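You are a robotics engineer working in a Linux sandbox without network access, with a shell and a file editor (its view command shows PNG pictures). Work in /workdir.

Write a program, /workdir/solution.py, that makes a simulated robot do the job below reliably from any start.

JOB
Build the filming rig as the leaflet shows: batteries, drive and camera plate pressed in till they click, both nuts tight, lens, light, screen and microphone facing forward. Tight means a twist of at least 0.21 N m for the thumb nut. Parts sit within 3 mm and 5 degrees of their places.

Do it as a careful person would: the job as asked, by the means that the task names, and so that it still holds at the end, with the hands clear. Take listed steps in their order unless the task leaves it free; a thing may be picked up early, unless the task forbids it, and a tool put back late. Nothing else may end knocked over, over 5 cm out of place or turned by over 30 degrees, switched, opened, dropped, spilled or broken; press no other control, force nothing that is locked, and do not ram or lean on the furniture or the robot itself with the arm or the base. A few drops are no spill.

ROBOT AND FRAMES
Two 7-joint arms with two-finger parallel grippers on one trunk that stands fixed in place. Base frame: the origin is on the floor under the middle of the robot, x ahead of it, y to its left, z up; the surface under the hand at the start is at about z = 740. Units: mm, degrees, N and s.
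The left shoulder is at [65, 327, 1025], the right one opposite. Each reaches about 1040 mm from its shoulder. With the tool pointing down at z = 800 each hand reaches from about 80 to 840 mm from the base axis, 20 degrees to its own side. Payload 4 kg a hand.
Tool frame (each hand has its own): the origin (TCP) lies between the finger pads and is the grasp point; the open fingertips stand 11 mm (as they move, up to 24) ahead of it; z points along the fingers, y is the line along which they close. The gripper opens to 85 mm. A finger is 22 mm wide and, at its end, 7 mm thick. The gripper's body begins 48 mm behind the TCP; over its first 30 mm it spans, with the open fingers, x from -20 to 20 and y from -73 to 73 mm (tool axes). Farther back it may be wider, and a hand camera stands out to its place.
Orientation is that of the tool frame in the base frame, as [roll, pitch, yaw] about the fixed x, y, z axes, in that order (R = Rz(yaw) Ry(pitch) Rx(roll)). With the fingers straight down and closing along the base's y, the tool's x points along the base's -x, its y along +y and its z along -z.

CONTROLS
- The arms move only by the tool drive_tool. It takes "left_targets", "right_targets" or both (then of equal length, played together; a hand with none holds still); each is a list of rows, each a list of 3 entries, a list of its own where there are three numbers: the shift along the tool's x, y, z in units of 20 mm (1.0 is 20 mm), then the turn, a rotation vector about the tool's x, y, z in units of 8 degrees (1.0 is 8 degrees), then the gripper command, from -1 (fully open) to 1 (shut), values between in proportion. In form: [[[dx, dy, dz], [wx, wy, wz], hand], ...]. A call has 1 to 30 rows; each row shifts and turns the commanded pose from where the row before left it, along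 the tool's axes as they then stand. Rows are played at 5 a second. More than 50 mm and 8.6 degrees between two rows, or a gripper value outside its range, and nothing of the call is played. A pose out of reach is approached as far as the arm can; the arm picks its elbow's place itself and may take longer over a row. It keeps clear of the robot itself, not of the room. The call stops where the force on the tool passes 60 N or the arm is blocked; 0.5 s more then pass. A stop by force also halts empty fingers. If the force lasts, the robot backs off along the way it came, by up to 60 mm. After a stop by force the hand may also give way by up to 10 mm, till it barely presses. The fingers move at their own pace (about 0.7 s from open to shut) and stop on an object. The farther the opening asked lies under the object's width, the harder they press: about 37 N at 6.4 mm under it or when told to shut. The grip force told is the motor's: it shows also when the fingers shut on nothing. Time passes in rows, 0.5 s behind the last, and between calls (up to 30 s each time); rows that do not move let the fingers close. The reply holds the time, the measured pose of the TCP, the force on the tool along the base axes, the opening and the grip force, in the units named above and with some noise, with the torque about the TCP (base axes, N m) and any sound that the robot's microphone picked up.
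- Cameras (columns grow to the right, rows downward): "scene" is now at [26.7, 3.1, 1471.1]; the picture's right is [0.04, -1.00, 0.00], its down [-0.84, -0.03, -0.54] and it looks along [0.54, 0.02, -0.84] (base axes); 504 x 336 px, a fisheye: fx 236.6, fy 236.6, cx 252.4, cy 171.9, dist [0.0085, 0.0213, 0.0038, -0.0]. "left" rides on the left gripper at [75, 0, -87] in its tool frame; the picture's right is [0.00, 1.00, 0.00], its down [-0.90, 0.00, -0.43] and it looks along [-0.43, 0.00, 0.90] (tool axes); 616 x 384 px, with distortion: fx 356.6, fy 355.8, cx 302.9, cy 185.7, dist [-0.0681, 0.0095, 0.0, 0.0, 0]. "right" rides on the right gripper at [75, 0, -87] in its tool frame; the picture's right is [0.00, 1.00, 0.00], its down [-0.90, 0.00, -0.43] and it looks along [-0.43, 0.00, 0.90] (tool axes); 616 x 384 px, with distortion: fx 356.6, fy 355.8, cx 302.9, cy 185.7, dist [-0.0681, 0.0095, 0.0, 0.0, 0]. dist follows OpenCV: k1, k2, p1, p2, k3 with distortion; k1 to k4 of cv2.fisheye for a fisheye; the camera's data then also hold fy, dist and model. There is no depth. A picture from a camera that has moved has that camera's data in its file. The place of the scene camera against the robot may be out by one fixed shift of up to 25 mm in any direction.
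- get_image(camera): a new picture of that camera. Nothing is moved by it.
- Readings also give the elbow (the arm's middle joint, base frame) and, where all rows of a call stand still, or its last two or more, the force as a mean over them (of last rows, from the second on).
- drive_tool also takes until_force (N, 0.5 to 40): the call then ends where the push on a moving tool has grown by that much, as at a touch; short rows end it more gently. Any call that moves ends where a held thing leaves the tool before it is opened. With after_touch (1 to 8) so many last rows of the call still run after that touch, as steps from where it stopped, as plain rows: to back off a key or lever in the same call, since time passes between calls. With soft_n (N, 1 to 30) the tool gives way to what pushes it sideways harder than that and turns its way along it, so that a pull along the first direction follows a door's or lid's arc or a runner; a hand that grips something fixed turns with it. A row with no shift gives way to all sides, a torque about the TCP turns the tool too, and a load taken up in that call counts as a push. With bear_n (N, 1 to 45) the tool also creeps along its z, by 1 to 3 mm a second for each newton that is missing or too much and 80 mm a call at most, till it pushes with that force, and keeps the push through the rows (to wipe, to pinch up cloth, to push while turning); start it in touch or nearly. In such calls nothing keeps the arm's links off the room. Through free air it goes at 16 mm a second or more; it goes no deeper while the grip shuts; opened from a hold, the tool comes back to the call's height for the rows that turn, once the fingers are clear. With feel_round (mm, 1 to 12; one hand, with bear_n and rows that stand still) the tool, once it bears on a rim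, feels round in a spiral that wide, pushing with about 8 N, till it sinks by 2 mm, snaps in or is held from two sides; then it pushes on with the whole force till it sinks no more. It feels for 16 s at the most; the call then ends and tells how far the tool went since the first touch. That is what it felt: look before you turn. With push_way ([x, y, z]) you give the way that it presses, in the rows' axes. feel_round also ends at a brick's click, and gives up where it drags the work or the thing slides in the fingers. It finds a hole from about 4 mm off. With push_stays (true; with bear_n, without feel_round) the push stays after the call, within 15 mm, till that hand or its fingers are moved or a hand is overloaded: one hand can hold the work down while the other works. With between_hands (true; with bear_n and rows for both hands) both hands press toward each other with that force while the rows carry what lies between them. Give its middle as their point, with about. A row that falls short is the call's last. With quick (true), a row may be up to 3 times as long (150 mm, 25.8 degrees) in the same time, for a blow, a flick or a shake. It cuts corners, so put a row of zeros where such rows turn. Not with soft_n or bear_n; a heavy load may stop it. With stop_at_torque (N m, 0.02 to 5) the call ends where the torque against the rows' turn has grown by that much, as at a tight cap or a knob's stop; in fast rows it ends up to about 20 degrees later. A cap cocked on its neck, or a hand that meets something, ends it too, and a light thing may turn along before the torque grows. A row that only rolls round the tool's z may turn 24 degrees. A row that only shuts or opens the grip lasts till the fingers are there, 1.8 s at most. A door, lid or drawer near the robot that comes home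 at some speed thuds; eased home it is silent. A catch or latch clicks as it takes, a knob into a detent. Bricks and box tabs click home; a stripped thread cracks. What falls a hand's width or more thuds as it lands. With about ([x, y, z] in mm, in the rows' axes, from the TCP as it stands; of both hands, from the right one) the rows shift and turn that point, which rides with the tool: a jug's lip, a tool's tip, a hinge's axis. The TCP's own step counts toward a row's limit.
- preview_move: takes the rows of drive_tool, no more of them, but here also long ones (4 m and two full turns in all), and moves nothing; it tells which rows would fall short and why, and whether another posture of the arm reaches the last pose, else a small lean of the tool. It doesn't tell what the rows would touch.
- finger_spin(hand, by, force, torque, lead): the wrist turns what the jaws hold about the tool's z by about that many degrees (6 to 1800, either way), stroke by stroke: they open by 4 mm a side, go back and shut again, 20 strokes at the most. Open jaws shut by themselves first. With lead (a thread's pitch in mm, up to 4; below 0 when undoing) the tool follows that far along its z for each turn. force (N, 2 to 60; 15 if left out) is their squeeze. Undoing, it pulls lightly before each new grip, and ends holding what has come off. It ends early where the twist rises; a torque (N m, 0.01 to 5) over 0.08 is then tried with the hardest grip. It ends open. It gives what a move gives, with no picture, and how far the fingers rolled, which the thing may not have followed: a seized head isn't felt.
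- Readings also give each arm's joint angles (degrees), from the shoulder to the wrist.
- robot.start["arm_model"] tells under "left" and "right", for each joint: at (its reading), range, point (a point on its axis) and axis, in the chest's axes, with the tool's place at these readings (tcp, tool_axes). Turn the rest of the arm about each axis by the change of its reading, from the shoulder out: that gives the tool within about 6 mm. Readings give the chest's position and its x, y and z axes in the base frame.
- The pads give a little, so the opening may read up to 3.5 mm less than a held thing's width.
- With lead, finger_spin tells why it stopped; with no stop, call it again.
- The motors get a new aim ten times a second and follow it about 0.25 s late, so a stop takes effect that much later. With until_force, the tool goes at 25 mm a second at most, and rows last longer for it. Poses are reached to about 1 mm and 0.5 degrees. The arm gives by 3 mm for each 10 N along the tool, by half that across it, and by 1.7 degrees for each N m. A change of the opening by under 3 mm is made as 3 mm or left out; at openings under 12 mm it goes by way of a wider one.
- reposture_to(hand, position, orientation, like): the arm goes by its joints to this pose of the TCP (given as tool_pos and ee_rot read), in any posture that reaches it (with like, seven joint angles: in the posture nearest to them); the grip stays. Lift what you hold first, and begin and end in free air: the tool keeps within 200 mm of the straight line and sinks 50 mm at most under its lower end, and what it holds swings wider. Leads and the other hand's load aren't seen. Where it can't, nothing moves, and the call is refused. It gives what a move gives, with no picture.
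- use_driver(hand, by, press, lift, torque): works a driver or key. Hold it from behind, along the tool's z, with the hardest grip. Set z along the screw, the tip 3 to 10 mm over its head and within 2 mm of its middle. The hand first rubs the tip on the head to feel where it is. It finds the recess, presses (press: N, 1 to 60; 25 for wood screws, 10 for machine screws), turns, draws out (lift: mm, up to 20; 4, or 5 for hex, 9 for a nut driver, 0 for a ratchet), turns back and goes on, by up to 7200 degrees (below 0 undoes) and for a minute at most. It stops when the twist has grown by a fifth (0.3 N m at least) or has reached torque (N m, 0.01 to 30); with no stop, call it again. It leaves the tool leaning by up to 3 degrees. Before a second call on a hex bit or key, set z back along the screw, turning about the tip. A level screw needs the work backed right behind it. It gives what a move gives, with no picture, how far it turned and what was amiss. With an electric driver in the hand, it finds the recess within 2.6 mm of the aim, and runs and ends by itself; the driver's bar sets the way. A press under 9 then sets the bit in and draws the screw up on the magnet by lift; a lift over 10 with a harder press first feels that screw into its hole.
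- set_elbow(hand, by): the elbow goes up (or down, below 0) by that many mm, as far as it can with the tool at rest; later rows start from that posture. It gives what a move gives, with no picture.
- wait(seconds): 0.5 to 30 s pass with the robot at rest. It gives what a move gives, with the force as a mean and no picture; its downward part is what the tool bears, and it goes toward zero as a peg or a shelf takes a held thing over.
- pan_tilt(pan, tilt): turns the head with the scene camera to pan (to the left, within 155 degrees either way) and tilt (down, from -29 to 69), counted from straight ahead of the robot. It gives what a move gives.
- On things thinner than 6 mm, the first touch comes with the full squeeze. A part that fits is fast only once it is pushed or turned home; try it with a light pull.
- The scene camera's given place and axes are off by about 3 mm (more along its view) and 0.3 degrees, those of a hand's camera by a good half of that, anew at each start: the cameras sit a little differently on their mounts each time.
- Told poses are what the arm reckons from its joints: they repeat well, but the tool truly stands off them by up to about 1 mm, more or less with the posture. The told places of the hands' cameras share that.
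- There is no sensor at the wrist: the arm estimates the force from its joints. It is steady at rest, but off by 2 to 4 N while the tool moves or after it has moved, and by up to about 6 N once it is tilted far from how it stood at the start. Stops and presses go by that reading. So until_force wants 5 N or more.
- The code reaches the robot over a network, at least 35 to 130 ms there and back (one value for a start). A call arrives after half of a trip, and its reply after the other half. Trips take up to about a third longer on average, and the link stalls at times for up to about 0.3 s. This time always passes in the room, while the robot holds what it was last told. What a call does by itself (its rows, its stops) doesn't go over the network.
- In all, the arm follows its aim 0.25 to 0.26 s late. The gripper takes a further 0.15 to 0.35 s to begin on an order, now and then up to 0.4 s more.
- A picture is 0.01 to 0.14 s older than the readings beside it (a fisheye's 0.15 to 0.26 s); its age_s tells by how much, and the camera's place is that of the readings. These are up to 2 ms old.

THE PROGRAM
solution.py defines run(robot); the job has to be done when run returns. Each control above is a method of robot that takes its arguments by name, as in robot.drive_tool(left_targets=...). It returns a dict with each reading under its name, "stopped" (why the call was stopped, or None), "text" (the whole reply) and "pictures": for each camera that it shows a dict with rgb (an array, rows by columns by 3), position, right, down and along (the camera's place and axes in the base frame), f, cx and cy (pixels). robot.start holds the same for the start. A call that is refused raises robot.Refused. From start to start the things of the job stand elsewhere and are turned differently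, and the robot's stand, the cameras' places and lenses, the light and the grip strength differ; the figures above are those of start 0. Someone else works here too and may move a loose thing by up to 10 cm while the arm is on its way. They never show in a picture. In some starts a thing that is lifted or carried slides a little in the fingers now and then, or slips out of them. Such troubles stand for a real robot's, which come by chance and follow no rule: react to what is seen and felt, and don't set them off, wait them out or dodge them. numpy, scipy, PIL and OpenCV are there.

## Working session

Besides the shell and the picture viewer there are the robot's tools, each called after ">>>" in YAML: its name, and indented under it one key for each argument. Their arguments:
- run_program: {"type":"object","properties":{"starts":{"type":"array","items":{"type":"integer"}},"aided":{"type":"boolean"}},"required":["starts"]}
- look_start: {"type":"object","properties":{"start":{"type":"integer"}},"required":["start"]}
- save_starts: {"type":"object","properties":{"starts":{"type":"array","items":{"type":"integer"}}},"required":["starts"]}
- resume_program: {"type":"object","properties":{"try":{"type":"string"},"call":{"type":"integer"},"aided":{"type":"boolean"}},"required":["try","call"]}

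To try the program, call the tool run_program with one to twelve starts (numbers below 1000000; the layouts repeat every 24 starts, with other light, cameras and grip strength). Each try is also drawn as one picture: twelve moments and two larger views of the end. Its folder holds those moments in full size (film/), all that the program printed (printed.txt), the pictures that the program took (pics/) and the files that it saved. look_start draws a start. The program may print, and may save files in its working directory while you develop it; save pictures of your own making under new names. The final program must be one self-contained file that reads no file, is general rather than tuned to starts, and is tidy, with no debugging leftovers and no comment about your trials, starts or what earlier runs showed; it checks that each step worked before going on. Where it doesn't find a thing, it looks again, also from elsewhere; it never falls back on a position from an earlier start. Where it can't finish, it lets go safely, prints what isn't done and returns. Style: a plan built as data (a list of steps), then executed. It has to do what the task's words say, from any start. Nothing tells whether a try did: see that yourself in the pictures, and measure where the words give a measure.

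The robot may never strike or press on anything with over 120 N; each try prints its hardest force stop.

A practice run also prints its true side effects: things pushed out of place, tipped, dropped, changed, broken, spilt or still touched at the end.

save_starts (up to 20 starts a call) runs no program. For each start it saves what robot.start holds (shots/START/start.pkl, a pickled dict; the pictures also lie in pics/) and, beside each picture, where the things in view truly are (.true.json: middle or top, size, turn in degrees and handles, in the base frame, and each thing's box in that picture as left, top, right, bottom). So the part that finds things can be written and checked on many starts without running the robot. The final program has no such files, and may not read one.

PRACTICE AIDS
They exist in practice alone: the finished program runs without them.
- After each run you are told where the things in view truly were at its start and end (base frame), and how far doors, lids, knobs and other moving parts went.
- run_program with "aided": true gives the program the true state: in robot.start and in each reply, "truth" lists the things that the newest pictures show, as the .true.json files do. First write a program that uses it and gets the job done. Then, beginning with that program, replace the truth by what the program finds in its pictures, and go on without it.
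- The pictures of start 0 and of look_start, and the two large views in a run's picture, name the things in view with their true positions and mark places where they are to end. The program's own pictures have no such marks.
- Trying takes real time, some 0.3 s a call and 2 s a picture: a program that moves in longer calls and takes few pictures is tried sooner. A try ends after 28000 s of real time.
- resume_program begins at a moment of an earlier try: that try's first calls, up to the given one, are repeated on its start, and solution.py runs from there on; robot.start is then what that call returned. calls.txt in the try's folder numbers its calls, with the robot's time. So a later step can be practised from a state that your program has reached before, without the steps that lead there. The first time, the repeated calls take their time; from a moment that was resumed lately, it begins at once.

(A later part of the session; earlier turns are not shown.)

```bash
cd /workdir && cat src/a_geometry.py src/b_shapes.py src/c_parts.py
```

```text
"""Builds the filming rig of the leaflet with two arms and their hand cameras.

Every part is modelled as a few boxes and cylinders. The models are fitted to the
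pictures to find the parts, to plan grasps that touch nothing else, and to check each
step. Poses are 4 x 4 matrices; units are mm, degrees, N and N m.
"""
import itertools
import re
from dataclasses import dataclass
from functools import cached_property, lru_cache
from typing import Callable

import cv2
import numpy as np
from scipy import ndimage
from scipy.spatial import ConvexHull
from scipy.spatial.transform import Rotation


class Setback(Exception):
    """A move or a step did not go as planned."""


# ---------------------------------------------------------------------------- geometry

X, Y, Z = np.eye(3)


def shift(x=0.0, y=0.0, z=0.0):
    pose = np.eye(4)
    pose[:3, 3] = x, y, z
    return pose


def turn(vector):
    """The turn about an axis through the origin, as a rotation vector in degrees."""
    pose = np.eye(4)
    pose[:3, :3] = cv2.Rodrigues(np.radians(np.asarray(vector, float)))[0]
    return pose


def turn_of(pose):
    return Rotation.from_matrix(pose[:3, :3]).as_rotvec(degrees=True)


def pointing_down(yaw, lean=0.0):
    """The tool's orientation with its camera toward yaw and its fingers leaning that way."""
    return turn(yaw * Z) @ turn(-lean * Y) @ turn(180 * X)


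def placed(position, orientation):
    pose = orientation.copy()
    pose[:3, 3] = position
    return pose


def inverse(pose):
    result = np.eye(4)
    result[:3, :3] = pose[:3, :3].T
    result[:3, 3] = -pose[:3, :3].T @ pose[:3, 3]
    return result


def close_to(a, b, distance, angle):
    return norm(a[:3, 3] - b[:3, 3]) < distance and norm(turn_of(inverse(a) @ b)) < angle


def apply(pose, points):
    return np.asarray(points) @ pose[:3, :3].T + pose[:3, 3]


def norm(vectors):
    return np.sqrt(np.sum(np.square(vectors), axis=-1))


def unit(vectors):
    return vectors / np.maximum(norm(vectors), 1e-9)[..., None]


def angle_between(a, b):
    return np.degrees(np.arctan2(norm(np.cross(a, b)), np.dot(a, b)))


def swing(a, b):
    """The rotation vector of the shortest turn that takes direction a to b."""
    return unit(np.cross(a, b)) * angle_between(a, b)


def heading(vector):
    return np.degrees(np.arctan2(vector[1], vector[0]))


def wrap(angle):
    return (angle + 180.0) % 360.0 - 180.0


def spaced(half, step, least=1):
    """Evenly spread offsets within plus and minus half."""
    count = max(least, round(2 * half / step))
    return (np.arange(count) + 0.5) * 2 * half / count - half


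# ------------------------------------------------------------------------------ shapes

@dataclass
class Solid:
    """A box, or a cylinder if it has an axis. With no thickness it is a mark on a face."""
    middle: np.ndarray
    half: np.ndarray
    colour: str
    rounding: float = 0.0
    axis: int = None
    facing: np.ndarray = None

    def frame(self):
        return np.roll(np.eye(3), -self.axis, axis=0), self.half[self.axis], self.half[self.axis - 1]

    def ring(self, step):
        (_, u, v), _, radius = self.frame()
        angles = spaced(np.pi, step / radius, 12)
        return np.outer(np.cos(angles), u) + np.outer(np.sin(angles), v)

    def slabs(self):
        """Nine pairs of parallel planes that enclose the solid: normals and half widths."""
        if self.axis is None:
            return np.tile(np.eye(3), (3, 1)), np.tile(self.half, 3)
        (along, u, v), length, radius = self.frame()
        sides = [np.cos(a) * u + np.sin(a) * v for a in np.arange(8) * np.pi / 8]
        return np.array([along] + sides), np.array([length] + [radius] * 8)

    def edges(self, step):
        """Samples of rounded edges: core point, both faces' normals, radius, is a crease."""
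        r = self.rounding
        if self.axis is None:
            core = np.maximum(self.half - r, 0)
            for k, i, j in itertools.product(range(3), (-1, 1), (-1, 1)):
                along, u, v = np.roll(np.eye(3), -k, axis=0) * [[1], [i], [j]]
                if core[k] > 1.4:
                    for s in spaced(core[k] - 0.7, step):
                        yield self.middle + (u + v) * core + s * along, u, v, r, True
            return
        (along, u, v), length, radius = self.frame()
        for out, i in itertools.product(self.ring(step), (-1, 1)):
            yield self.middle + i * (length - r) * along + (radius - r) * out, i * along, out, r, True
        if length > 1.4:
            for s, i, j in itertools.product(spaced(length - r, step), (-1, 1), (-1, 1)):
                yield self.middle + s * along, i * u, j * v, radius, False

    def skin(self, step):
        """Samples of the surface: point and outward normal."""
        if self.axis is None:
            for k, i in itertools.product(range(3), (-1, 1)):
                out, u, v = np.roll(np.eye(3), -k, axis=0)
                for a, b in itertools.product(spaced(self.half @ u, step), spaced(self.half @ v, step)):
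                    yield self.middle + i * out * self.half + a * u + b * v, i * out
            return
        (along, u, v), length, radius = self.frame()
        for out, s in itertools.product(self.ring(step), spaced(length, step)):
            yield self.middle + s * along + radius * out, out
        for a, b, i in itertools.product(spaced(radius, step), spaced(radius, step), (-1, 1)):
            if np.hypot(a, b) < radius:
                yield self.middle + i * length * along + a * u + b * v, i * along


def span(*extents):
    """Middle and half size from three extents, each a (low, high) pair or a centred width."""
    low, high = np.array([e if isinstance(e, tuple) else (-e / 2, e / 2) for e in extents], float).T
    return (low + high) / 2, (high - low) / 2


def around(middle, width):
    return middle - width / 2, middle + width / 2


def box(x, y, z, colour, rounding=0.0, facing=None):
    return Solid(*span(x, y, z), colour, rounding, None, facing)


def post(x, y, z, diameter, colour, rounding=0.0, facing=None):
    return Solid(*span(around(x, diameter), around(y, diameter), z), colour, rounding, 2, facing)


def barrel(x, y, z, diameter, colour, rounding=0.0):
    return Solid(*span(around(x, diameter), y, around(z, diameter)), colour, rounding, 1)


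class Shape:
    """A union of solids, sampled for drawing, colour tests and collision tests."""

    def __init__(self, tint, step, solids):
        self.tint = tint
        self.solids = [s for s in solids if s.facing is None]
        marks = [s for s in solids if s.facing is not None]
        self.normals, self.widths = map(np.array, zip(*(s.slabs() for s in self.solids)))
        self.offsets = np.einsum('ksd,kd->ks', self.normals, [s.middle for s in self.solids])
        self.low = np.min([s.middle - s.half for s in self.solids], axis=0)
        self.high = np.max([s.middle + s.half for s in self.solids], axis=0)
        self.middle, self.radius = (self.low + self.high) / 2, norm(self.high - self.low) / 2
        self._sample_edges(marks, step)
        self._sample_skin(marks, 1.5 * step)

    def _sample_edges(self, marks, step):
        rows = [(*e, k) for k, s in enumerate(self.solids) for e in s.edges(step)]
        core, u, v, radius, crease, owner = map(np.array, zip(*rows))
        corner = core + radius[:, None] * (u + v) * np.where(crease, 1.0, 0.71)[:, None]
        self.corners = core + radius[:, None] * (u + v) * 0.71
        self.hulls = [self.corners[owner == k] if s.axis is not None
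                      else s.middle + s.half * list(itertools.product((-1, 1), repeat=3)) for k, s in enumerate(self.solids)]
        free = np.minimum(self.distance(corner + 0.3 * (u - v), owner),
                          self.distance(corner - 0.3 * (u - v), owner)) > 0
        rows = [(*row, np.cross(row[1], row[2])) for row, keep in zip(rows, free) if keep]
        for mark in marks:
            for point, a, b, _, _ in mark.edges(0.7 * step):
                if max(a @ mark.facing, b @ mark.facing) > 0.5:
                    rows.append((point, mark.facing, mark.facing, 0.0, True, -1, np.cross(a, b)))
        self.edges = [np.array(column) for column in zip(*rows)]

    def _sample_skin(self, marks, step):
        rows = [(*p, s.colour, k) for k, s in enumerate(self.solids) for p in s.skin(step)]
        points, normals, colours, owner = map(np.array, zip(*rows))
        colours = colours.astype('U8')
        for mark in marks:
            inside = np.all(np.abs(points - mark.middle) < mark.half + 0.1, axis=1)
            colours[inside & (normals @ mark.facing > 0.5)] = mark.colour
        keep = self.distance(points + 0.3 * normals, owner) > 0
        self.skin, self.skin_normals, self.skin_colours = points[keep], normals[keep], colours[keep]
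        self.points = np.vstack([self.skin, self.corners])

    def _heights(self, points):
        return (points @ self.normals.reshape(-1, 3).T).reshape(len(points), *self.offsets.shape) - self.offsets

    def distance(self, points, ignore=None):
        """Roughly how far the points lie outside the shape; negative inside."""
        gaps = (np.abs(self._heights(points)) - self.widths).max(axis=2)
        if ignore is not None:
            gaps[np.arange(len(points)), ignore] = 1.0
        return gaps.min(axis=1)

    def hides(self, points, eye, ignore=None):
        """Which points have one of the solids between them and the eye."""
        start = self._heights(points)
        slope = self._heights(eye[None]) - start + 1e-9
        middle, half = -start / slope, (self.widths - 0.2) / np.abs(slope)
        hit = np.maximum((middle - half).max(axis=2), 0) < np.minimum((middle + half).min(axis=2), 1)
        if ignore is not None:
            hit &= np.arange(len(self.solids)) != ignore[:, None]
        return hit.any(axis=1)

    def outline(self, eye):
        """The edge points seen from the eye: place, direction, outward normal, is silhouette."""
        core, u, v, radius, crease, owner, along = self.edges
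        a, b = np.sum((eye - core) * u, axis=1), np.sum((eye - core) * v, axis=1)
        rim = (a > radius) != (b > radius)
        seen = rim | (crease & (a > radius))
        reach = np.maximum(np.hypot(a, b), radius + 1e-6)
        tangent = np.arctan2(b, a) + np.where(a > radius, 1, -1) * np.arccos(radius / reach)
        angle = np.where(rim, tangent, np.pi / 4)[:, None]
        outward = np.cos(angle) * u + np.sin(angle) * v
        points = core + radius[:, None] * outward
        seen[seen] = ~self.hides(points[seen], eye, owner[seen])
        return points[seen], along[seen], outward[seen], rim[seen]


def fingertip(opening):
    """How far the fingertips stand ahead of the TCP; they swing on 57 mm links."""
    return np.sqrt(57.15 ** 2 - (opening / 2 - 5.5) ** 2) - 32.6


@lru_cache(maxsize=None)
def hand_shape(opening, fingers_only=False):
    tip, inner = fingertip(opening), opening / 2
    solids = []
    for width, near, far, low, high in ((22, 0, 7, 38, 0), (18, 7, 13, 36, 5), (27, 2, 21, 44, 34), (30, 2, 31, 62, 41)):
        for side in (-1, 1):
            across = tuple(sorted((side * (inner + near), side * (inner + far))))
            solids.append(box(width, across, (tip - low, tip - high), 'dark'))
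    solids.append(box(40, 2 * max(64, inner + 32), (-95, -48), 'dark'))
    if not fingers_only:
        solids += [post(0, 0, (-330, -78), 92, 'dark'), box((-66, 94), 36, (-118, -74), 'dark'),
                   box((0, 76), 96, (-175, -125), 'white')]
    return Shape('plain', 40.0, solids)


# ------------------------------------------------------------------------------- parts
# A part's frame has z up and its front toward -y, as it sits in the finished rig.

@dataclass
class Pinch:
    """A place to grip: the line the fingers close along, a point on it, the width there."""
    closing: np.ndarray
    point: tuple
    width: float
    depths: tuple
    cost: float = 0.0


@dataclass
class Grasp:
    """The tool's pose in a part's frame, and the width between the fingers."""
    tool: np.ndarray
    width: float
    cost: float = 0.0


@dataclass(eq=False)
class Kind:
    name: str
    shape: Shape
    pinches: list
    reversible: bool = False
    round_about: np.ndarray = None
    either_way_up: bool = False

    @cached_property
    def symmetries(self):
        """The half turns that leave the part looking and working the same."""
        turns = [0 * Z] + [180 * Z] * self.reversible + [180 * Y] * self.either_way_up
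        turns += [180 * X] * (self.reversible and self.either_way_up)
        return [self.turned(vector) for vector in turns]

    @cached_property
    def equivalents(self):
        """The symmetries, with a round part's turns about its axis added in small steps."""
        spins = [0 * Z] if self.round_about is None else np.outer(range(0, 360, 15), self.round_about)
        return np.array([same @ self.turned(spin) for same in self.symmetries for spin in spins])

    @cached_property
    def grasps(self):
        """Every way to hold the part: each pinch at each pitch and depth, either way round."""
        grasps = []
        for pinch in self.pinches:
            frame = shift(*pinch.point) @ turn(swing(Y, pinch.closing))
            for yaw, pitch, (rank, depth) in itertools.product((0, 180), range(0, 360, 15), enumerate(pinch.depths)):
                tool = frame @ pointing_down(yaw, pitch) @ shift(z=depth - fingertip(pinch.width))
                grasps.append(Grasp(tool, pinch.width, pinch.cost + 8 * rank))
        return grasps

    def turned(self, vector):
        middle = self.shape.solids[0].middle if self.round_about is None else self.shape.middle
        return shift(*middle) @ turn(vector) @ shift(*-middle)

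    def nearest(self, pose, other):
        """Of the poses that are the same as pose for this part, the one turned most like other."""
        poses = pose @ self.equivalents
        return poses[np.argmax(np.sum(poses[:, :3, :3] * other[:3, :3], axis=(1, 2)))]

    def tilt(self, pose):
        """How far the part is from standing as it does in the rig."""
        if self.round_about is Y:
            return abs(90 - angle_between(pose[:3, 1], Z))
        return min(angle_between((pose @ same)[:3, 2], Z) for same in self.symmetries)

    @cached_property
    def rests(self):
        """The distinct ways the part can lie on a table, its upright one first."""
        if not self.pinches or self.round_about is Y:
            return [np.eye(4)]
        hull = ConvexHull(np.vstack(self.shape.hulls))
        a, b, c = hull.points[hull.simplices].transpose(1, 0, 2)
        normals, areas = hull.equations[:, :3], norm(np.cross(b - a, c - a))
        areas = (normals @ normals.T > 0.985) @ areas
        downs = [-Z]
        for down in normals[np.argsort(-areas)][:np.sum(areas > 0.2 * areas.max())]:
            images = np.array([s[:3, :3] @ d for s in self.symmetries for d in downs])
            axis = self.round_about
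            gaps = norm(images - down) if axis is None else np.abs((images - down) @ axis)
            if gaps.min() > 0.25:
                downs.append(down)
        return [turn(swing(down, -Z) if down[2] < 0.999 else 180 * X) for down in downs]


@dataclass(eq=False)
class Part:
    """One thing of the kit. It has no pose while it is not found."""
    kind: Kind
    pose: np.ndarray = None
    first_pose: np.ndarray = None
    grasp: Grasp = None
    in_rig: bool = False

    @property
    def body(self):
        return self.kind.shape, self.pose


def socket(x, y, width, depth, z):
    return [box(around(x, width), around(y, depth), z, 'grey'),
            box(around(x, width - 5), around(y, depth - 5), (z[1], z[1]), 'grey', facing=Z)]


def both_sides(near, far):
    return (-far, -near), (near, far)


def foot(y=0.0):
    return box(14.2, around(y, 14.2), (0, 23), 'metal', 1)


BASE = Kind(
    'base',
    Shape('plain', 7.0, [
        box(270, 150, (2, 16), 'dark', 1),
        *socket(-95, 46, 64.2, 44.2, (16, 24)), *socket(-15, 46, 64.2, 44.2, (16, 24)),
        *socket(85, 50, 58.2, 20.2, (16, 29)), *socket(0, -20, 58.2, 46.2, (16, 21)),
        *(post(x, -20, (-0.9, 133.5), 7.7, 'metal', 3) for x in (-110, 110))]),
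    [])
BATTERY = Kind(
    'battery',
    Shape('cell', 4.0, [
        box(56, 36, (0, 26), 'grey', 1.2), box(28.2, 35.6, (26, 26), 'green', facing=Z),
        *(box(28.2, (18 * s, 18 * s), (7, 25.8), 'green', facing=s * Y) for s in (-1, 1))]),
    [*(Pinch(Y, (x, 0, 19), 36, (8, 5), abs(x) / 2) for x in (0, -13, 13)),
     Pinch(X, (0, 0, 19), 56, (8, 5), 8), Pinch(Z, (0, 0, 13), 26, (8, 0), 20)],
    reversible=True)
DRIVE = Kind(
    'drive',
    Shape('blue', 4.0, [box(50, 12, (0, 60), 'blue', 2.2)]),
    [Pinch(Y, (0, 0, 40), 12, (16, 10)), Pinch(X, (0, 0, 42), 50, (16, 8, 3, -2), 15)],
    reversible=True, either_way_up=True)
PLATE = Kind(
    'camera plate',
    Shape('red', 4.0, [
        box(50, 38, (0, 14), 'red', 1), *(post(x, 0, (10, 20.5), 3.6, 'metal', 1.5) for x in (-15, 15))]),
    [Pinch(Y, (0, 0, 9), 38, (2, 0)), Pinch(X, (0, 0, 9), 50, (2, 0), 4), Pinch(Z, (0, 0, 7), 14, (8, 0), 20)],
    reversible=True)
CAMERA = Kind(
    'camera',
    Shape('plain', 5.0, [
        box(112, 45, (0, 68), 'dark', 1.5), barrel(0, (-58.5, -20), 35, 48, 'dark', 2.5),
        post(38, 0, (66, 72.5), 19.5, 'dark', 0.5), post(-40, 1.5, (66, 73), 16, 'dark', 0.5),
        post(-22, 1.8, (66, 73), 8.3, 'metal', 0.5)]),
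    [*(Pinch(Y, (x, 0, 52), 45, (18, 10)) for x in (-39, 39)),
     Pinch(X, (0, -40, 35), 48, (12,), 40), Pinch(Z, (0, 4, 34), 68, (14, 6), 40)])
GRIP = Kind(
    'wooden grip',
    Shape('brown', 4.5, [
        post(0, 0, (4, 96), 33, 'brown', 0.5), post(0, 0, (0, 100), 30.3, 'brown'),
        post(0, 0, (100, 100), 8.7, 'metal', facing=Z), post(0, 0, (0, 0), 10, 'metal', facing=-Z)]),
    [Pinch(Y, (0, 0, 80), 33, (18, 12, 6))],
    round_about=Z, either_way_up=True)
BAR = Kind(
    'top bar',
    Shape('plain', 5.0, [
        box(256, 36, (0, 8), 'grey'), *(s for x in (-60, 0, 60) for s in socket(x, 0, 22.1, 22.1, (8, 21))),
        *(post(x, 0, (z, z), 8.4, 'metal', facing=up) for x in (-110, 110) for z, up in ((8, Z), (0, -Z)))]),
    [Pinch(Y, (x, 0, 4), 36, (12, 7, 2), abs(x) / 2) for x in (0, -30, 30, -80, 80)],
    reversible=True)
NUT = Kind(
    'thumb nut',
    Shape('red', 2.5, [
        post(0, 0, (0, 14), 28.3, 'red', 2), post(0, 0, (14, 14), 8.1, 'metal', facing=Z),
        post(0, 0, (0, 0), 8.5, 'metal', facing=-Z)]),
    [Pinch(Y, (0, 0, 7), 29, (4, 1.5))],
    round_about=Z, either_way_up=True)
LIGHT = Kind(
    'light',
    Shape('plain', 4.0, [
        box(72, 18, (20, 70.5), 'dark', 1), foot(-2.5), box(70, (-17, -8), (20, 25.5), 'dark'),
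        box(64, (-9, -9), (25, 66.5), 'white', facing=-Y),
        *(box(x, (-16.7, -8), (20, 72), 'dark') for x in both_sides(33.7, 36)),
        *(box(x, (-16.7, -14.6), (20, 72), 'dark') for x in both_sides(28.1, 36))]),
    [Pinch(Y, (0, 0, 52), 18, (18, 10)), Pinch(X, (0, -3, 52), 72, (16, 8, 3), 15)])
RECEIVER = Kind(
    'receiver',
    Shape('plain', 3.0, [
        box(36, 18, (22, 56), 'white', 1.8), foot(), box(26, (-9, -9), (34, 51), 'screen', facing=-Y)]),
    [Pinch(Y, (0, 0, 40), 18, (16, 10)), Pinch(X, (0, 0, 42), 36, (16, 8, 3, 0), 4)])
CRADLE = Kind(
    'cradle',
    Shape('red', 3.0, [
        box(29.7, 44.6, (21.6, 25.6), 'red', 0.7), foot(),
        *(box(29.7, y, (23, 29.6), 'red') for y in both_sides(16.4, 22.3)),
        *(box(x, y, (23, 45), 'red') for x in both_sides(10.4, 14.85) for y in both_sides(16.4, 22.3))]),
    [Pinch(Y, (0, 0, 26), 44.6, (8, 5)), Pinch(X, (0, 0, 24), 29.7, (6, 3), 3)],
    reversible=True)
FILTER = Kind(
    'filter',
    Shape('orange', 4.0, [box(64, 3, (0, 62), 'orange', 0.3)]),
    [Pinch(Y, (0, 0, 54), 3, (5, 2.5, 10)), Pinch(X, (0, 0, 48), 64, (8, 0.5, -4), 40)],
    reversible=True, either_way_up=True)
MICROPHONE = Kind(
    'microphone',
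    Shape('plain', 4.0, [
        barrel(0, (-40, 64.5), 0, 19.5, 'dark', 1.5), barrel(0, 30, 0, 24, 'grey', 0.5),
        barrel(0, (-63.5, -40), 0, 26.2, 'grey', 6), barrel(0, (-52, -27.5), 0, 26.2, 'grey', 1)]),
    [Pinch(X, (0, 0, 0), 24, (9, 6))],
    round_about=Y)

# The most distinct parts come first, so that they can be ruled out when the rest is sought.
KIT = (BASE, DRIVE, FILTER, GRIP, GRIP, PLATE, CRADLE, NUT, NUT, CAMERA, BAR, BATTERY, BATTERY,
       MICROPHONE, LIGHT, RECEIVER)
```

```bash
cd /workdir && cat src/d_sight.py src/e_find.py
```

```text
# ------------------------------------------------------------------------------- sight

def ramp(values, low, high):
    return np.clip((values - low) / (high - low), 0, 1)


def colour_maps(rgb):
    """How well each pixel matches each colour, with the green board as the reference."""
    logs = np.log(rgb.astype(np.float32) + 8)
    red, blue, light = logs[..., 0] - logs[..., 1], logs[..., 2] - logs[..., 1], logs.mean(axis=2)
    board = (red + 0.7 * blue < -0.16) & (red > -0.3) & (red < -0.08) & (blue < 0.02) & (light > 4.4)
    reference = [np.median(c[board]) for c in (red, blue, light)] if board.mean() > 0.02 else (-0.17, -0.08, 5.1)
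    red, blue, light = red - reference[0] - 0.19, blue - reference[1] - 0.12, light - reference[2]
    glare = ramp(rgb[..., 1], 205, 240) * ramp(rgb[..., 0], 242, 230)
    muted = ramp(red - blue, 0.24, 0.14) * ramp(blue - red, 0.42, 0.3) * ramp(red, -0.42, -0.32)
    plain = muted * np.maximum(ramp(red + blue - 0.09 * glare, -0.25, -0.17), ramp(light, -0.85, -1.15))
    green = ramp(red + blue, -0.45, -0.6) * ramp(red, -0.22, -0.32)
    warm = ramp(red - blue, 0.12, 0.24) * ramp(red, 0.55, 0.42) * ramp(blue, -0.6, -0.48)
    brown = warm * ramp(red - 0.1 * light, 0.17, 0.24)
    return {'plain': plain, 'grey': plain, 'dark': plain * ramp(light, 0.15, -0.15),
            'white': muted * ramp(red, -0.16, -0.11) * ramp(light, -0.8, -0.4),
            'green': green, 'cell': np.maximum(plain, green), 'screen': np.maximum(green, ramp(light, -0.6, -1.0)),
            'red': ramp(red + 2 * blue, 0.05, 0.25) * ramp(red, 0.15, 0.3), 'brown': brown,
            'orange': ramp(red - blue, 0.62, 0.85) * ramp(blue, -0.35, -0.5), 'wood': warm * ramp(light, -0.8, -0.5),
            'blue': ramp(blue - red, 0.35, 0.55) * ramp(blue, 0.08, 0.2),
            'board': ramp(np.hypot(red + 0.19, blue + 0.12), 0.1, 0.06) * ramp(light, -1.1, -0.8)}


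class View:
    """A hand camera's picture, with the camera's and the hand's pose."""

    def __init__(self, picture, tool, opening, mount=np.eye(4)):
        self.told = shift(*picture['position'])
        axes = np.column_stack([picture['right'], picture['down'], picture['along']])
        self.told[:3, :3] = Rotation.from_matrix(axes).as_matrix()
        self.camera = self.told @ mount
        self.focal = np.array([picture['f'], picture.get('fy', picture['f'])])
        self.centre = np.array([picture['cx'], picture['cy']])
        self.k1, self.k2 = picture.get('dist', (0, 0))[:2]
        self.rgb = np.asarray(picture['rgb'], np.uint8)
        self.size = np.array(self.rgb.shape[1::-1])
        self.smooth = cv2.GaussianBlur(self.rgb.astype(np.float32), (0, 0), 0.7)
        self.tool, self.blockers = tool, [(hand_shape(round(opening), True), tool)]

    @property
    def eye(self):
        return self.camera[:3, 3]

    @cached_property
    def colours(self):
        return {name: np.uint8(255 * match) for name, match in colour_maps(self.smooth).items()}

    def project(self, points):
        """The pixels of the points, and which of them lie in the picture."""
        local = apply(inverse(self.camera), points)
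        flat = local[..., :2] / np.maximum(local[..., 2:], 1.0)
        r2 = np.minimum(np.sum(flat * flat, axis=-1, keepdims=True), 3.0)
        pixels = flat * (1 + r2 * (self.k1 + r2 * self.k2)) * self.focal + self.centre
        return pixels, np.all((pixels > 3) & (pixels < self.size - 4), axis=-1) & (local[..., 2] > 20)

    def unhidden(self, points, others):
        """Which points neither the hand nor the other bodies cover. A body is a (shape, pose) pair."""
        clear = np.ones(len(points), bool)
        rays = unit(points - self.eye)
        for shape, pose in [*self.blockers, *others]:
            to_middle = apply(pose, shape.middle) - self.eye
            near = clear & (to_middle @ to_middle - (rays @ to_middle) ** 2 < shape.radius ** 2)
            if near.any():
                back = inverse(pose)
                clear[near] = ~shape.hides(apply(back, points[near]), apply(back, self.eye))
        return clear

    def cover(self, bodies):
        """The mask of the pixels on which these bodies are seen."""
        mask = np.zeros(self.rgb.shape[:2], np.uint8)
        for shape, pose in bodies:
            for corners in shape.hulls:
                pixels, inside = self.project(apply(pose, corners))
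                if inside.any() or self.project(apply(pose, corners.mean(axis=0)))[1]:
                    cv2.fillConvexPoly(mask, cv2.convexHull(np.int32(np.clip(pixels.round(), -3000, 3000))), 1)
        return cv2.dilate(mask, np.ones((5, 5))) > 0

    def layers(self, image, origin, cells, step):
        """Yields the image as it falls on each level of a grid, indexed by x and y."""
        lens = np.array([[self.focal[0], 0, self.centre[0]], [0, self.focal[1], self.centre[1]], [0, 0, 1]])
        straight = cv2.undistort(cv2.blur(image, (3, 3)), lens, np.array([self.k1, self.k2, 0, 0]))
        back = inverse(self.camera)
        for level in range(cells[2]):
            plane = lens @ np.column_stack([back[:3, 1] * step, back[:3, 0] * step, apply(back, origin + Z * level * step)])
            yield cv2.warpPerspective(straight, plane, (cells[1], cells[0]), flags=cv2.INTER_LINEAR | cv2.WARP_INVERSE_MAP)

    def edges_near(self, pixels, normals, reach, tint):
        """Along each normal: where the colour changes fastest, how fast, and how much the tint fades there."""
        steps = np.arange(-np.ceil(reach) - 2, np.ceil(reach) + 2.1, 0.5)
        lines = np.float32(pixels[:, None] + steps[:, None] * normals[:, None])
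        aside = np.float32(normals[:, None, ::-1] * [1.2, -1.2])
        profile = sum(cv2.remap(self.smooth, lines + k * aside, None, cv2.INTER_CUBIC, borderMode=cv2.BORDER_REPLICATE)
                      for k in (-1, 0, 1)) / 3
        tinted = cv2.remap(self.colours[tint], lines, None, cv2.INTER_LINEAR, borderMode=cv2.BORDER_REPLICATE) / 255
        slope = norm(profile[:, 4:-2] - profile[:, 2:-4])
        before, here, after = slope[:, :-2], slope[:, 1:-1], slope[:, 2:]
        peak = (here > before) & (here >= after) & (here > 2.5)
        fine = 0.25 * (after - before) / np.maximum(2 * here - before - after, 1e-6)
        return steps[4:-4] + peak * fine, peak * here, np.maximum(tinted[:, :-8] - tinted[:, 8:], 0)


class Tracing:
    """A model's outline in one view, with the picture's edges that lie near it."""

    def __init__(self, view, shape, pose, others, reach):
        points, along, outward, rim = shape.outline(apply(inverse(pose), view.eye))
        world = apply(pose, points)
        pixels, keep = view.project(world)
        keep[keep] = view.unhidden(world[keep], others)
        slopes = (view.project(world[:, None] + 0.1 * np.eye(3))[0] - pixels[:, None]) * 10
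        tangents, outward = (np.einsum('nji,nj->ni', slopes, v @ pose[:3, :3].T) for v in (along, outward))
        scale = view.focal[0] / norm(world - view.eye)
        length = np.minimum(norm(tangents) / scale, 1)
        normals = unit(tangents[:, ::-1] * [1, -1])
        normals[np.sum(normals * outward, axis=1) < 0] *= -1
        keep &= length > 0.15
        self.view, self.world, self.rim = view, world[keep], rim[keep]
        self.scale, self.weight = scale[keep], length[keep] * np.where(self.rim, 1.0, 0.5)
        self.slope = np.einsum('ni,nji->nj', normals[keep], slopes[keep])
        if keep.any():
            reach = max(3, reach * self.scale.max())
            self.offsets, strengths, fade = view.edges_near(pixels[keep], normals[keep], reach, shape.tint)
            fitting = np.where(self.rim[:, None], (fade + 0.1) / (fade.max(axis=1, keepdims=True) + 0.1), 1 - 0.5 * fade)
            self.strengths = strengths * fitting ** 2

    def match(self, move, tolerance):
        """For each outline point after a small move: pixels to the likeliest edge, and trust in it."""
        gaps = self.offsets - np.sum((apply(move, self.world) - self.world) * self.slope, axis=1)[:, None]
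        sigma = np.maximum(tolerance * self.scale, 0.7)[:, None]
        nearness = np.exp(-0.5 * (gaps / sigma) ** 2)
        best = np.arange(len(gaps)), np.argmax(np.sqrt(self.strengths) * nearness, axis=1)
        return gaps[best], nearness[best] * self.strengths[best] / (self.strengths[best] + 8.0)


def trace(views, bodies, others, reach):
    tracings = (Tracing(view, *body, [*others, *bodies[:k], *bodies[k + 1:]], reach)
                for view in views for k, body in enumerate(bodies))
    return [t for t in tracings if len(t.world) > 3]


def nudge(step, pivot):
    return shift(*(pivot + step[:3])) @ turn(step[3:]) @ shift(*-pivot)


def leverage(slope, arms):
    """Pixels per mm of shift and per degree of turn."""
    return np.hstack([slope, np.radians(np.cross(arms, slope))])


# How far a fit may stray from its first guess, along and about three axes.
FREE = (30, 30, 30, 30, 30, 30)
STANDING = (30, 30, 0.3, 0.001, 0.001, 30)
COARSE_TO_FINE = (4, 2, 1, 0.5)


def fit(views, bodies, others=(), freedom=FREE, tolerances=COARSE_TO_FINE, axes=None):
    """Moves bodies as one till their edges lie on the pictures' edges.

    Returns that move and the share of their outline that the pictures bear out.
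    """
    if axes is None:
        axes = shift(*apply(bodies[0][1], bodies[0][0].middle))
    pivot, to_world = axes[:3, 3], np.kron(np.eye(2), axes[:3, :3])
    stiffness = to_world @ np.diag(1 / np.square(np.array(freedom, float))) @ to_world.T
    whole, strayed, support = np.eye(4), np.zeros(6), 0.0
    for tolerance in tolerances:
        tracings = trace(views, [(shape, whole @ pose) for shape, pose in bodies], others, 2.5 * tolerance)
        if not tracings:
            return whole, 0.0
        weight = np.concatenate([t.weight for t in tracings])
        rows = np.vstack([leverage(t.slope, t.world - pivot) for t in tracings])
        move = np.eye(4)
        for _ in range(4):
            gaps, trust = np.hstack([t.match(move, tolerance) for t in tracings])
            weighted = rows.T * (weight * trust / (1 + tolerance) ** 2)
            step = np.linalg.solve(weighted @ rows + stiffness + 0.02 * np.eye(6),
                                   weighted @ gaps - stiffness @ strayed)
            move, strayed = nudge(step, pivot) @ move, strayed + step
        whole, support = move @ whole, weight @ trust / weight.sum()
    return whole, support


def calibrate(views, shape, pose):
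    """The camera's true seat on the hand, from views of a standing body from several sides."""
    mount, strayed = np.eye(4), np.zeros(12)
    stiffness = np.diag(1 / np.square([30, 30, 0.01, 0.01, 0.01, 30, 1.0, 1.0, 1.0, 0.2, 0.2, 0.2]))
    for tolerance in (4, 3, 2, 1.5, 1, 0.7, 0.5, 0.3, 0.3):
        pivot, matrix, pull = apply(pose, shape.middle), stiffness.copy(), -stiffness @ strayed
        for t in trace(views, [(shape, pose)], (), 2.5 * tolerance):
            axes = t.view.camera[:3, :3]
            rows = np.hstack([leverage(t.slope, t.world - pivot),
                              -leverage(t.slope @ axes, (t.world - t.view.eye) @ axes)])
            gaps, trust = t.match(np.eye(4), tolerance)
            matrix += rows.T * (trust * t.weight) @ rows
            pull += rows.T @ (trust * t.weight * gaps)
        step = np.linalg.solve(matrix, pull)
        pose, mount = nudge(step[:6], pivot) @ pose, mount @ shift(*step[6:9]) @ turn(step[9:])
        strayed += step
        for view in views:
            view.camera = view.told @ mount
    return mount


def likeness(views, shape, pose, others=()):
    """How well the pictures' colours agree with the model's, from 0 to 1."""
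    matches = {}
    for view in views:
        world = apply(pose, shape.skin + 0.4 * shape.skin_normals)
        pixels, seen = view.project(world)
        seen &= np.sum(unit(view.eye - world) @ pose[:3, :3] * shape.skin_normals, axis=1) > 0.2
        seen[seen] = view.unhidden(world[seen], [(shape, pose), *others])
        for colour in set(shape.skin_colours[seen]) - {'metal'}:
            columns, rows = pixels[seen & (shape.skin_colours == colour)].round().astype(int).T
            matches.setdefault(colour, []).extend(view.colours[colour][rows, columns] / 255)
    if not matches:
        return 0.0
    return np.average([np.mean(m) for m in matches.values()], weights=[min(len(m), 12) for m in matches.values()])


def scored(views, shape, pose, others, **options):
    """Fits one body. Returns how well its edges and colours agree with the pictures, and its pose."""
    move, support = fit(views, [(shape, pose)], others, **options)
    return support * likeness(views, shape, move @ pose, others), move @ pose


def highest(results):
    return max(results, key=lambda result: result[0], default=(0.0, None))


# ----------------------------------------------------------------------------- finding

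TABLE_Z = 740.0
BOARD_Z = TABLE_Z + 8
VOXEL = 4.0
PLAUSIBLE, CONVINCING = 0.2, 0.36


def best_views(views, point, count=5):
    showing = [view for view in views if view.project(point)[1]]
    return sorted(showing, key=lambda view: norm(view.eye - point) + 200 * ~view.unhidden(point[None], [])[0])[:count]


def colour_hull(views, tint, known, origin, cells):
    """For each voxel, how surely all views show the tint there, the known parts aside."""
    total = np.zeros((cells[2], cells[0], cells[1], 2), np.float32)
    for view in views:
        explained = view.cover(known)
        if tint == 'cell':
            explained &= (view.colours['green'] < 128) | view.cover([k for k in known if k[0] is BATTERY.shape])
        usable = ~(explained | view.cover(view.blockers))
        image = np.float32(np.dstack([usable * view.colours[tint] / 255, usable]))
        for level, layer in enumerate(view.layers(image, origin, cells, VOXEL)):
            total[level] += layer
    return np.ascontiguousarray(((total[..., 0] / np.maximum(total[..., 1], 1.5)) ** 2).transpose(1, 2, 0))


@lru_cache(maxsize=None)
def templates(kind):
    """For each way of lying and each heading: the turn, and voxels in and around the part."""
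    shape, chance = kind.shape, np.random.default_rng(0)
    skin, normals = (a[shape.skin_colours != 'metal'] for a in (shape.skin, shape.skin_normals))
    inner, outer = skin - min(2, shape.solids[0].half.min()) * normals, skin + 7 * normals
    turns, probes, drops = [], [], []
    for rest in kind.rests:
        beside = ~(shape.hides(outer, 1e4 * rest[2, :3]) | shape.hides(outer, -1e4 * rest[2, :3]))
        above = normals @ rest[2, :3] > 0.5
        share = (shape.distance(outer) > 4) * (0.8 * beside / beside.sum() + 0.2 * above / above.sum())
        pairs = np.stack([chance.choice(inner, 90), chance.choice(outer, 90, p=share / share.sum())], axis=1) - shape.middle
        upright = abs(rest[2, 2]) > 0.99
        sweep = 0 if upright and kind.round_about is Z else 90 if upright and kind.reversible else 180
        for angle in spaced(sweep, min(15, np.degrees(7 / shape.radius))):
            turns.append(turn(angle * Z) @ rest)
            probes.append(np.round(apply(turns[-1], pairs) / VOXEL).astype(int))
            drops.append(-apply(rest, shape.corners - shape.middle)[:, 2].min())
    return turns, probes, drops


def proposals(views, kind, known, low, high, count):
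    """The poses between the corners low and high at which the part best fills its colour hull."""
    margin = kind.shape.radius + 12
    origin = np.array([low[0] - margin, low[1] - margin, TABLE_Z - 12])
    cells = [int(n) for n in np.ceil((high + margin * np.array([1, 1, 2]) - origin) / VOXEL)]
    hull = colour_hull(views, kind.shape.tint, known, origin, cells)
    strides, border = np.array(hull.strides) // hull.itemsize, int(margin / VOXEL)
    likely = ndimage.maximum_filter(hull.max(axis=2), 3) > 0.45
    pace = 1 if kind.shape.radius < 60 else 2
    columns = (pace * np.argwhere(likely[border:-border:pace, border:-border:pace]) + border) @ strides[:2]
    found = []
    for turned, probes, drop in zip(*templates(kind)):
        levels = np.round((np.arange(low[2], high[2] + 1, 2 * VOXEL) + drop - origin[2]) / VOXEL).astype(int)
        spots, offsets = (columns[:, None] + levels).ravel(), probes @ strides
        for used, kept in ((14, 600), (40, 80), (90, 12)):
            values = hull.ravel().take(spots[:, None, None] + offsets[:used], mode='clip').mean(axis=1)
            scores = values[:, 0] - 0.8 * values[:, 1]
            order = np.argsort(-scores)[:kept]
            spots, scores = spots[order], scores[order]
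        found += [(score, spot, turned) for score, spot in zip(scores, spots)]
    chosen = []
    for _, spot, turned in sorted(found, key=lambda item: -item[0]):
        middle = origin + VOXEL * np.array(np.unravel_index(spot, hull.shape))
        near = [pose for pose in chosen if norm(apply(pose, kind.shape.middle) - middle) < 0.8 * kind.shape.radius]
        if len(near) < 4 and all(np.sum(pose[:3, :3] * turned[:3, :3]) < 2.8 for pose in near):
            chosen.append(shift(*middle) @ turned @ shift(*-kind.shape.middle))
            if len(chosen) == count:
                break
    return chosen


def levelled(kind, pose):
    """The nearest pose in which the part stands exactly as it does in the rig."""
    if kind.round_about is Y:
        flat = turn((heading(pose[:3, 1]) - 90) * Z)
    else:
        pose = max((pose @ same for same in kind.symmetries), key=lambda p: p[2, 2])
        flat = turn(swing(pose[:3, 2], Z)) @ pose
    return placed(apply(pose, kind.shape.middle), flat) @ shift(*-kind.shape.middle)


class Bench:
    """What is known of the work place: the green board, its wooden stands and the parts."""

    def __init__(self, board=None, half=None):
        self.parts = [Part(kind, in_rig=kind is BASE) for kind in KIT]
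        self.base = self.parts[0]
        self.board, self.half, self.stands = board, half, None

    def bodies(self, *left_out):
        return [part.body for part in self.parts if part.pose is not None and not part.grasp and part not in left_out]

    def off_board(self, points):
        """How far the points lie outside the board's outline; negative over the board."""
        return np.max(np.abs(apply(inverse(self.board), points)[..., :2]) - self.half, axis=-1)

    def headroom(self, points, doubt):
        """How far the lowest point is above the table or the board, taken as larger by doubt."""
        return np.min(points[:, 2] - np.where(self.off_board(points) < doubt, BOARD_Z, TABLE_Z))

    def find_board(self, views):
        origin = np.array([100.0, -900.0, BOARD_Z])
        green = colour_hull(views, 'board', [], origin, (250, 450, 1))[..., 0] > 0.3
        green = ndimage.binary_opening(green, iterations=2)
        labels, count = ndimage.label(ndimage.binary_dilation(green, iterations=5))
        if not count:
            raise Setback('the board is not in view')
        cells = np.argwhere(green & (labels == np.bincount(labels[green]).argmax()))
        middle, size, angle = cv2.minAreaRect(np.float32(origin[:2] + VOXEL * cells))
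        quarters = round(angle / 90)
        self.board = shift(*middle, BOARD_Z) @ turn((angle - 90 * quarters) * Z)
        self.half = np.roll(size, quarters) / 2 + VOXEL

    def find_stands(self, views):
        origin = self.board[:3, 3] + [*-(self.half + 40), VOXEL]
        cells = (*np.int32((2 * self.half + 80) / VOXEL), 4)
        points = origin + VOXEL * np.argwhere(colour_hull(views, 'wood', self.bodies(), origin, cells) > 0.3)
        self.stands = points[self.off_board(points) < -12]

    def judge(self, views, part, pose):
        """Fits a loose part near a pose, standing or not. Returns a score from 0 to 1 and the pose."""
        kind, shape, others = part.kind, part.kind.shape, self.bodies(part)
        views = best_views(views, apply(pose, shape.solids[0].middle))
        results = [scored(views, shape, pose, others)]
        guess = min(results[0][1], pose, key=lambda p: kind.tilt(p) > 8)
        if kind.tilt(guess) <= 8:
            guess = levelled(kind, guess)
            height = self.headroom(apply(guess, shape.corners), -3)
            score, guess = scored(views, shape, shift(z=-height * (abs(height) < 8)) @ guess, others, freedom=STANDING)
            results = [(1.12 * score, guess)] + results * (kind is not BASE)
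        score, pose = highest(results)
        above_ground = ramp(self.headroom(apply(pose, shape.corners), -8), -14, -3)
        return score * above_ground * (1.0 if kind.tilt(pose) < 35 else 0.85), pose

    def seek(self, views, part, top):
        """The best (score, pose) for a part anywhere on or near the board, its foot no higher than top."""
        kind, reach = part.kind, self.half + 110
        alike = ('plain', 'cell') if kind.shape.tint in ('plain', 'cell') else (kind.shape.tint,)
        known = [body for body in self.bodies(part) if body[0].tint in alike]
        low, high = np.append(self.board[:2, 3] - reach, TABLE_Z), np.append(self.board[:2, 3] + reach, top)
        best = highest(self.judge(views, part, pose) for pose in proposals(views, kind, known, low, high, 8))
        flips = [kind.turned(180 * axis) for axis in (X, Y, Z) if best[0] > 0]
        flips = [flip for flip in flips if not any(np.allclose(flip, same) for same in kind.symmetries)]
        return highest([best] + [self.judge(views, part, best[1] @ flip) for flip in flips])

    def take_stock(self, views):
        """Confirms the loose parts where they were, and seeks those that are not there."""
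        loose = [part for part in self.parts if not part.in_rig and not part.grasp]
        for part in loose:
            if part.pose is not None:
                score, pose = self.judge(views, part, part.pose)
                part.pose = pose if score > CONVINCING else None
        for part in loose:
            if part.pose is None:
                score, pose = self.seek(views, part, BOARD_Z + 16)
                if score < CONVINCING and part.first_pose is not None:
                    score, pose = highest([(score, pose), self.seek(views, part, BOARD_Z + 150)])
                if score > PLAUSIBLE:
                    part.pose, part.first_pose = pose, pose if part.first_pose is None else part.first_pose
        self.find_stands(views)

    @property
    def rig(self):
        return [part for part in self.parts if part.in_rig]

    def move_rig(self, move):
        for part in self.rig:
            part.pose = move @ part.pose

    def fit_rig(self, views, guess=np.eye(4)):
        """Fits the rig as a whole. Returns how well its edges agree, and how far it has moved."""
        bodies = [(part.kind.shape, guess @ part.pose) for part in self.rig]
        move, support = fit(views, bodies, self.bodies(*self.rig), STANDING)
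        return support, move @ guess

    def find_rig(self, views):
        _, pose = Bench(self.board, self.half).seek(views, Part(BASE), BOARD_Z)
        if self.base.pose is None:
            self.base.pose = pose
        if self.base.pose is None:
            raise Setback('the base is not in view')
        guesses = [self.base.pose] + ([] if pose is None else [pose, pose @ turn(180 * Z)])
        support, move = highest(self.fit_rig(best_views(views, guess[:3, 3]), guess @ inverse(self.base.pose))
                                for guess in guesses)
        if support < PLAUSIBLE:
            raise Setback('the base is not in view')
        self.move_rig(move)
```

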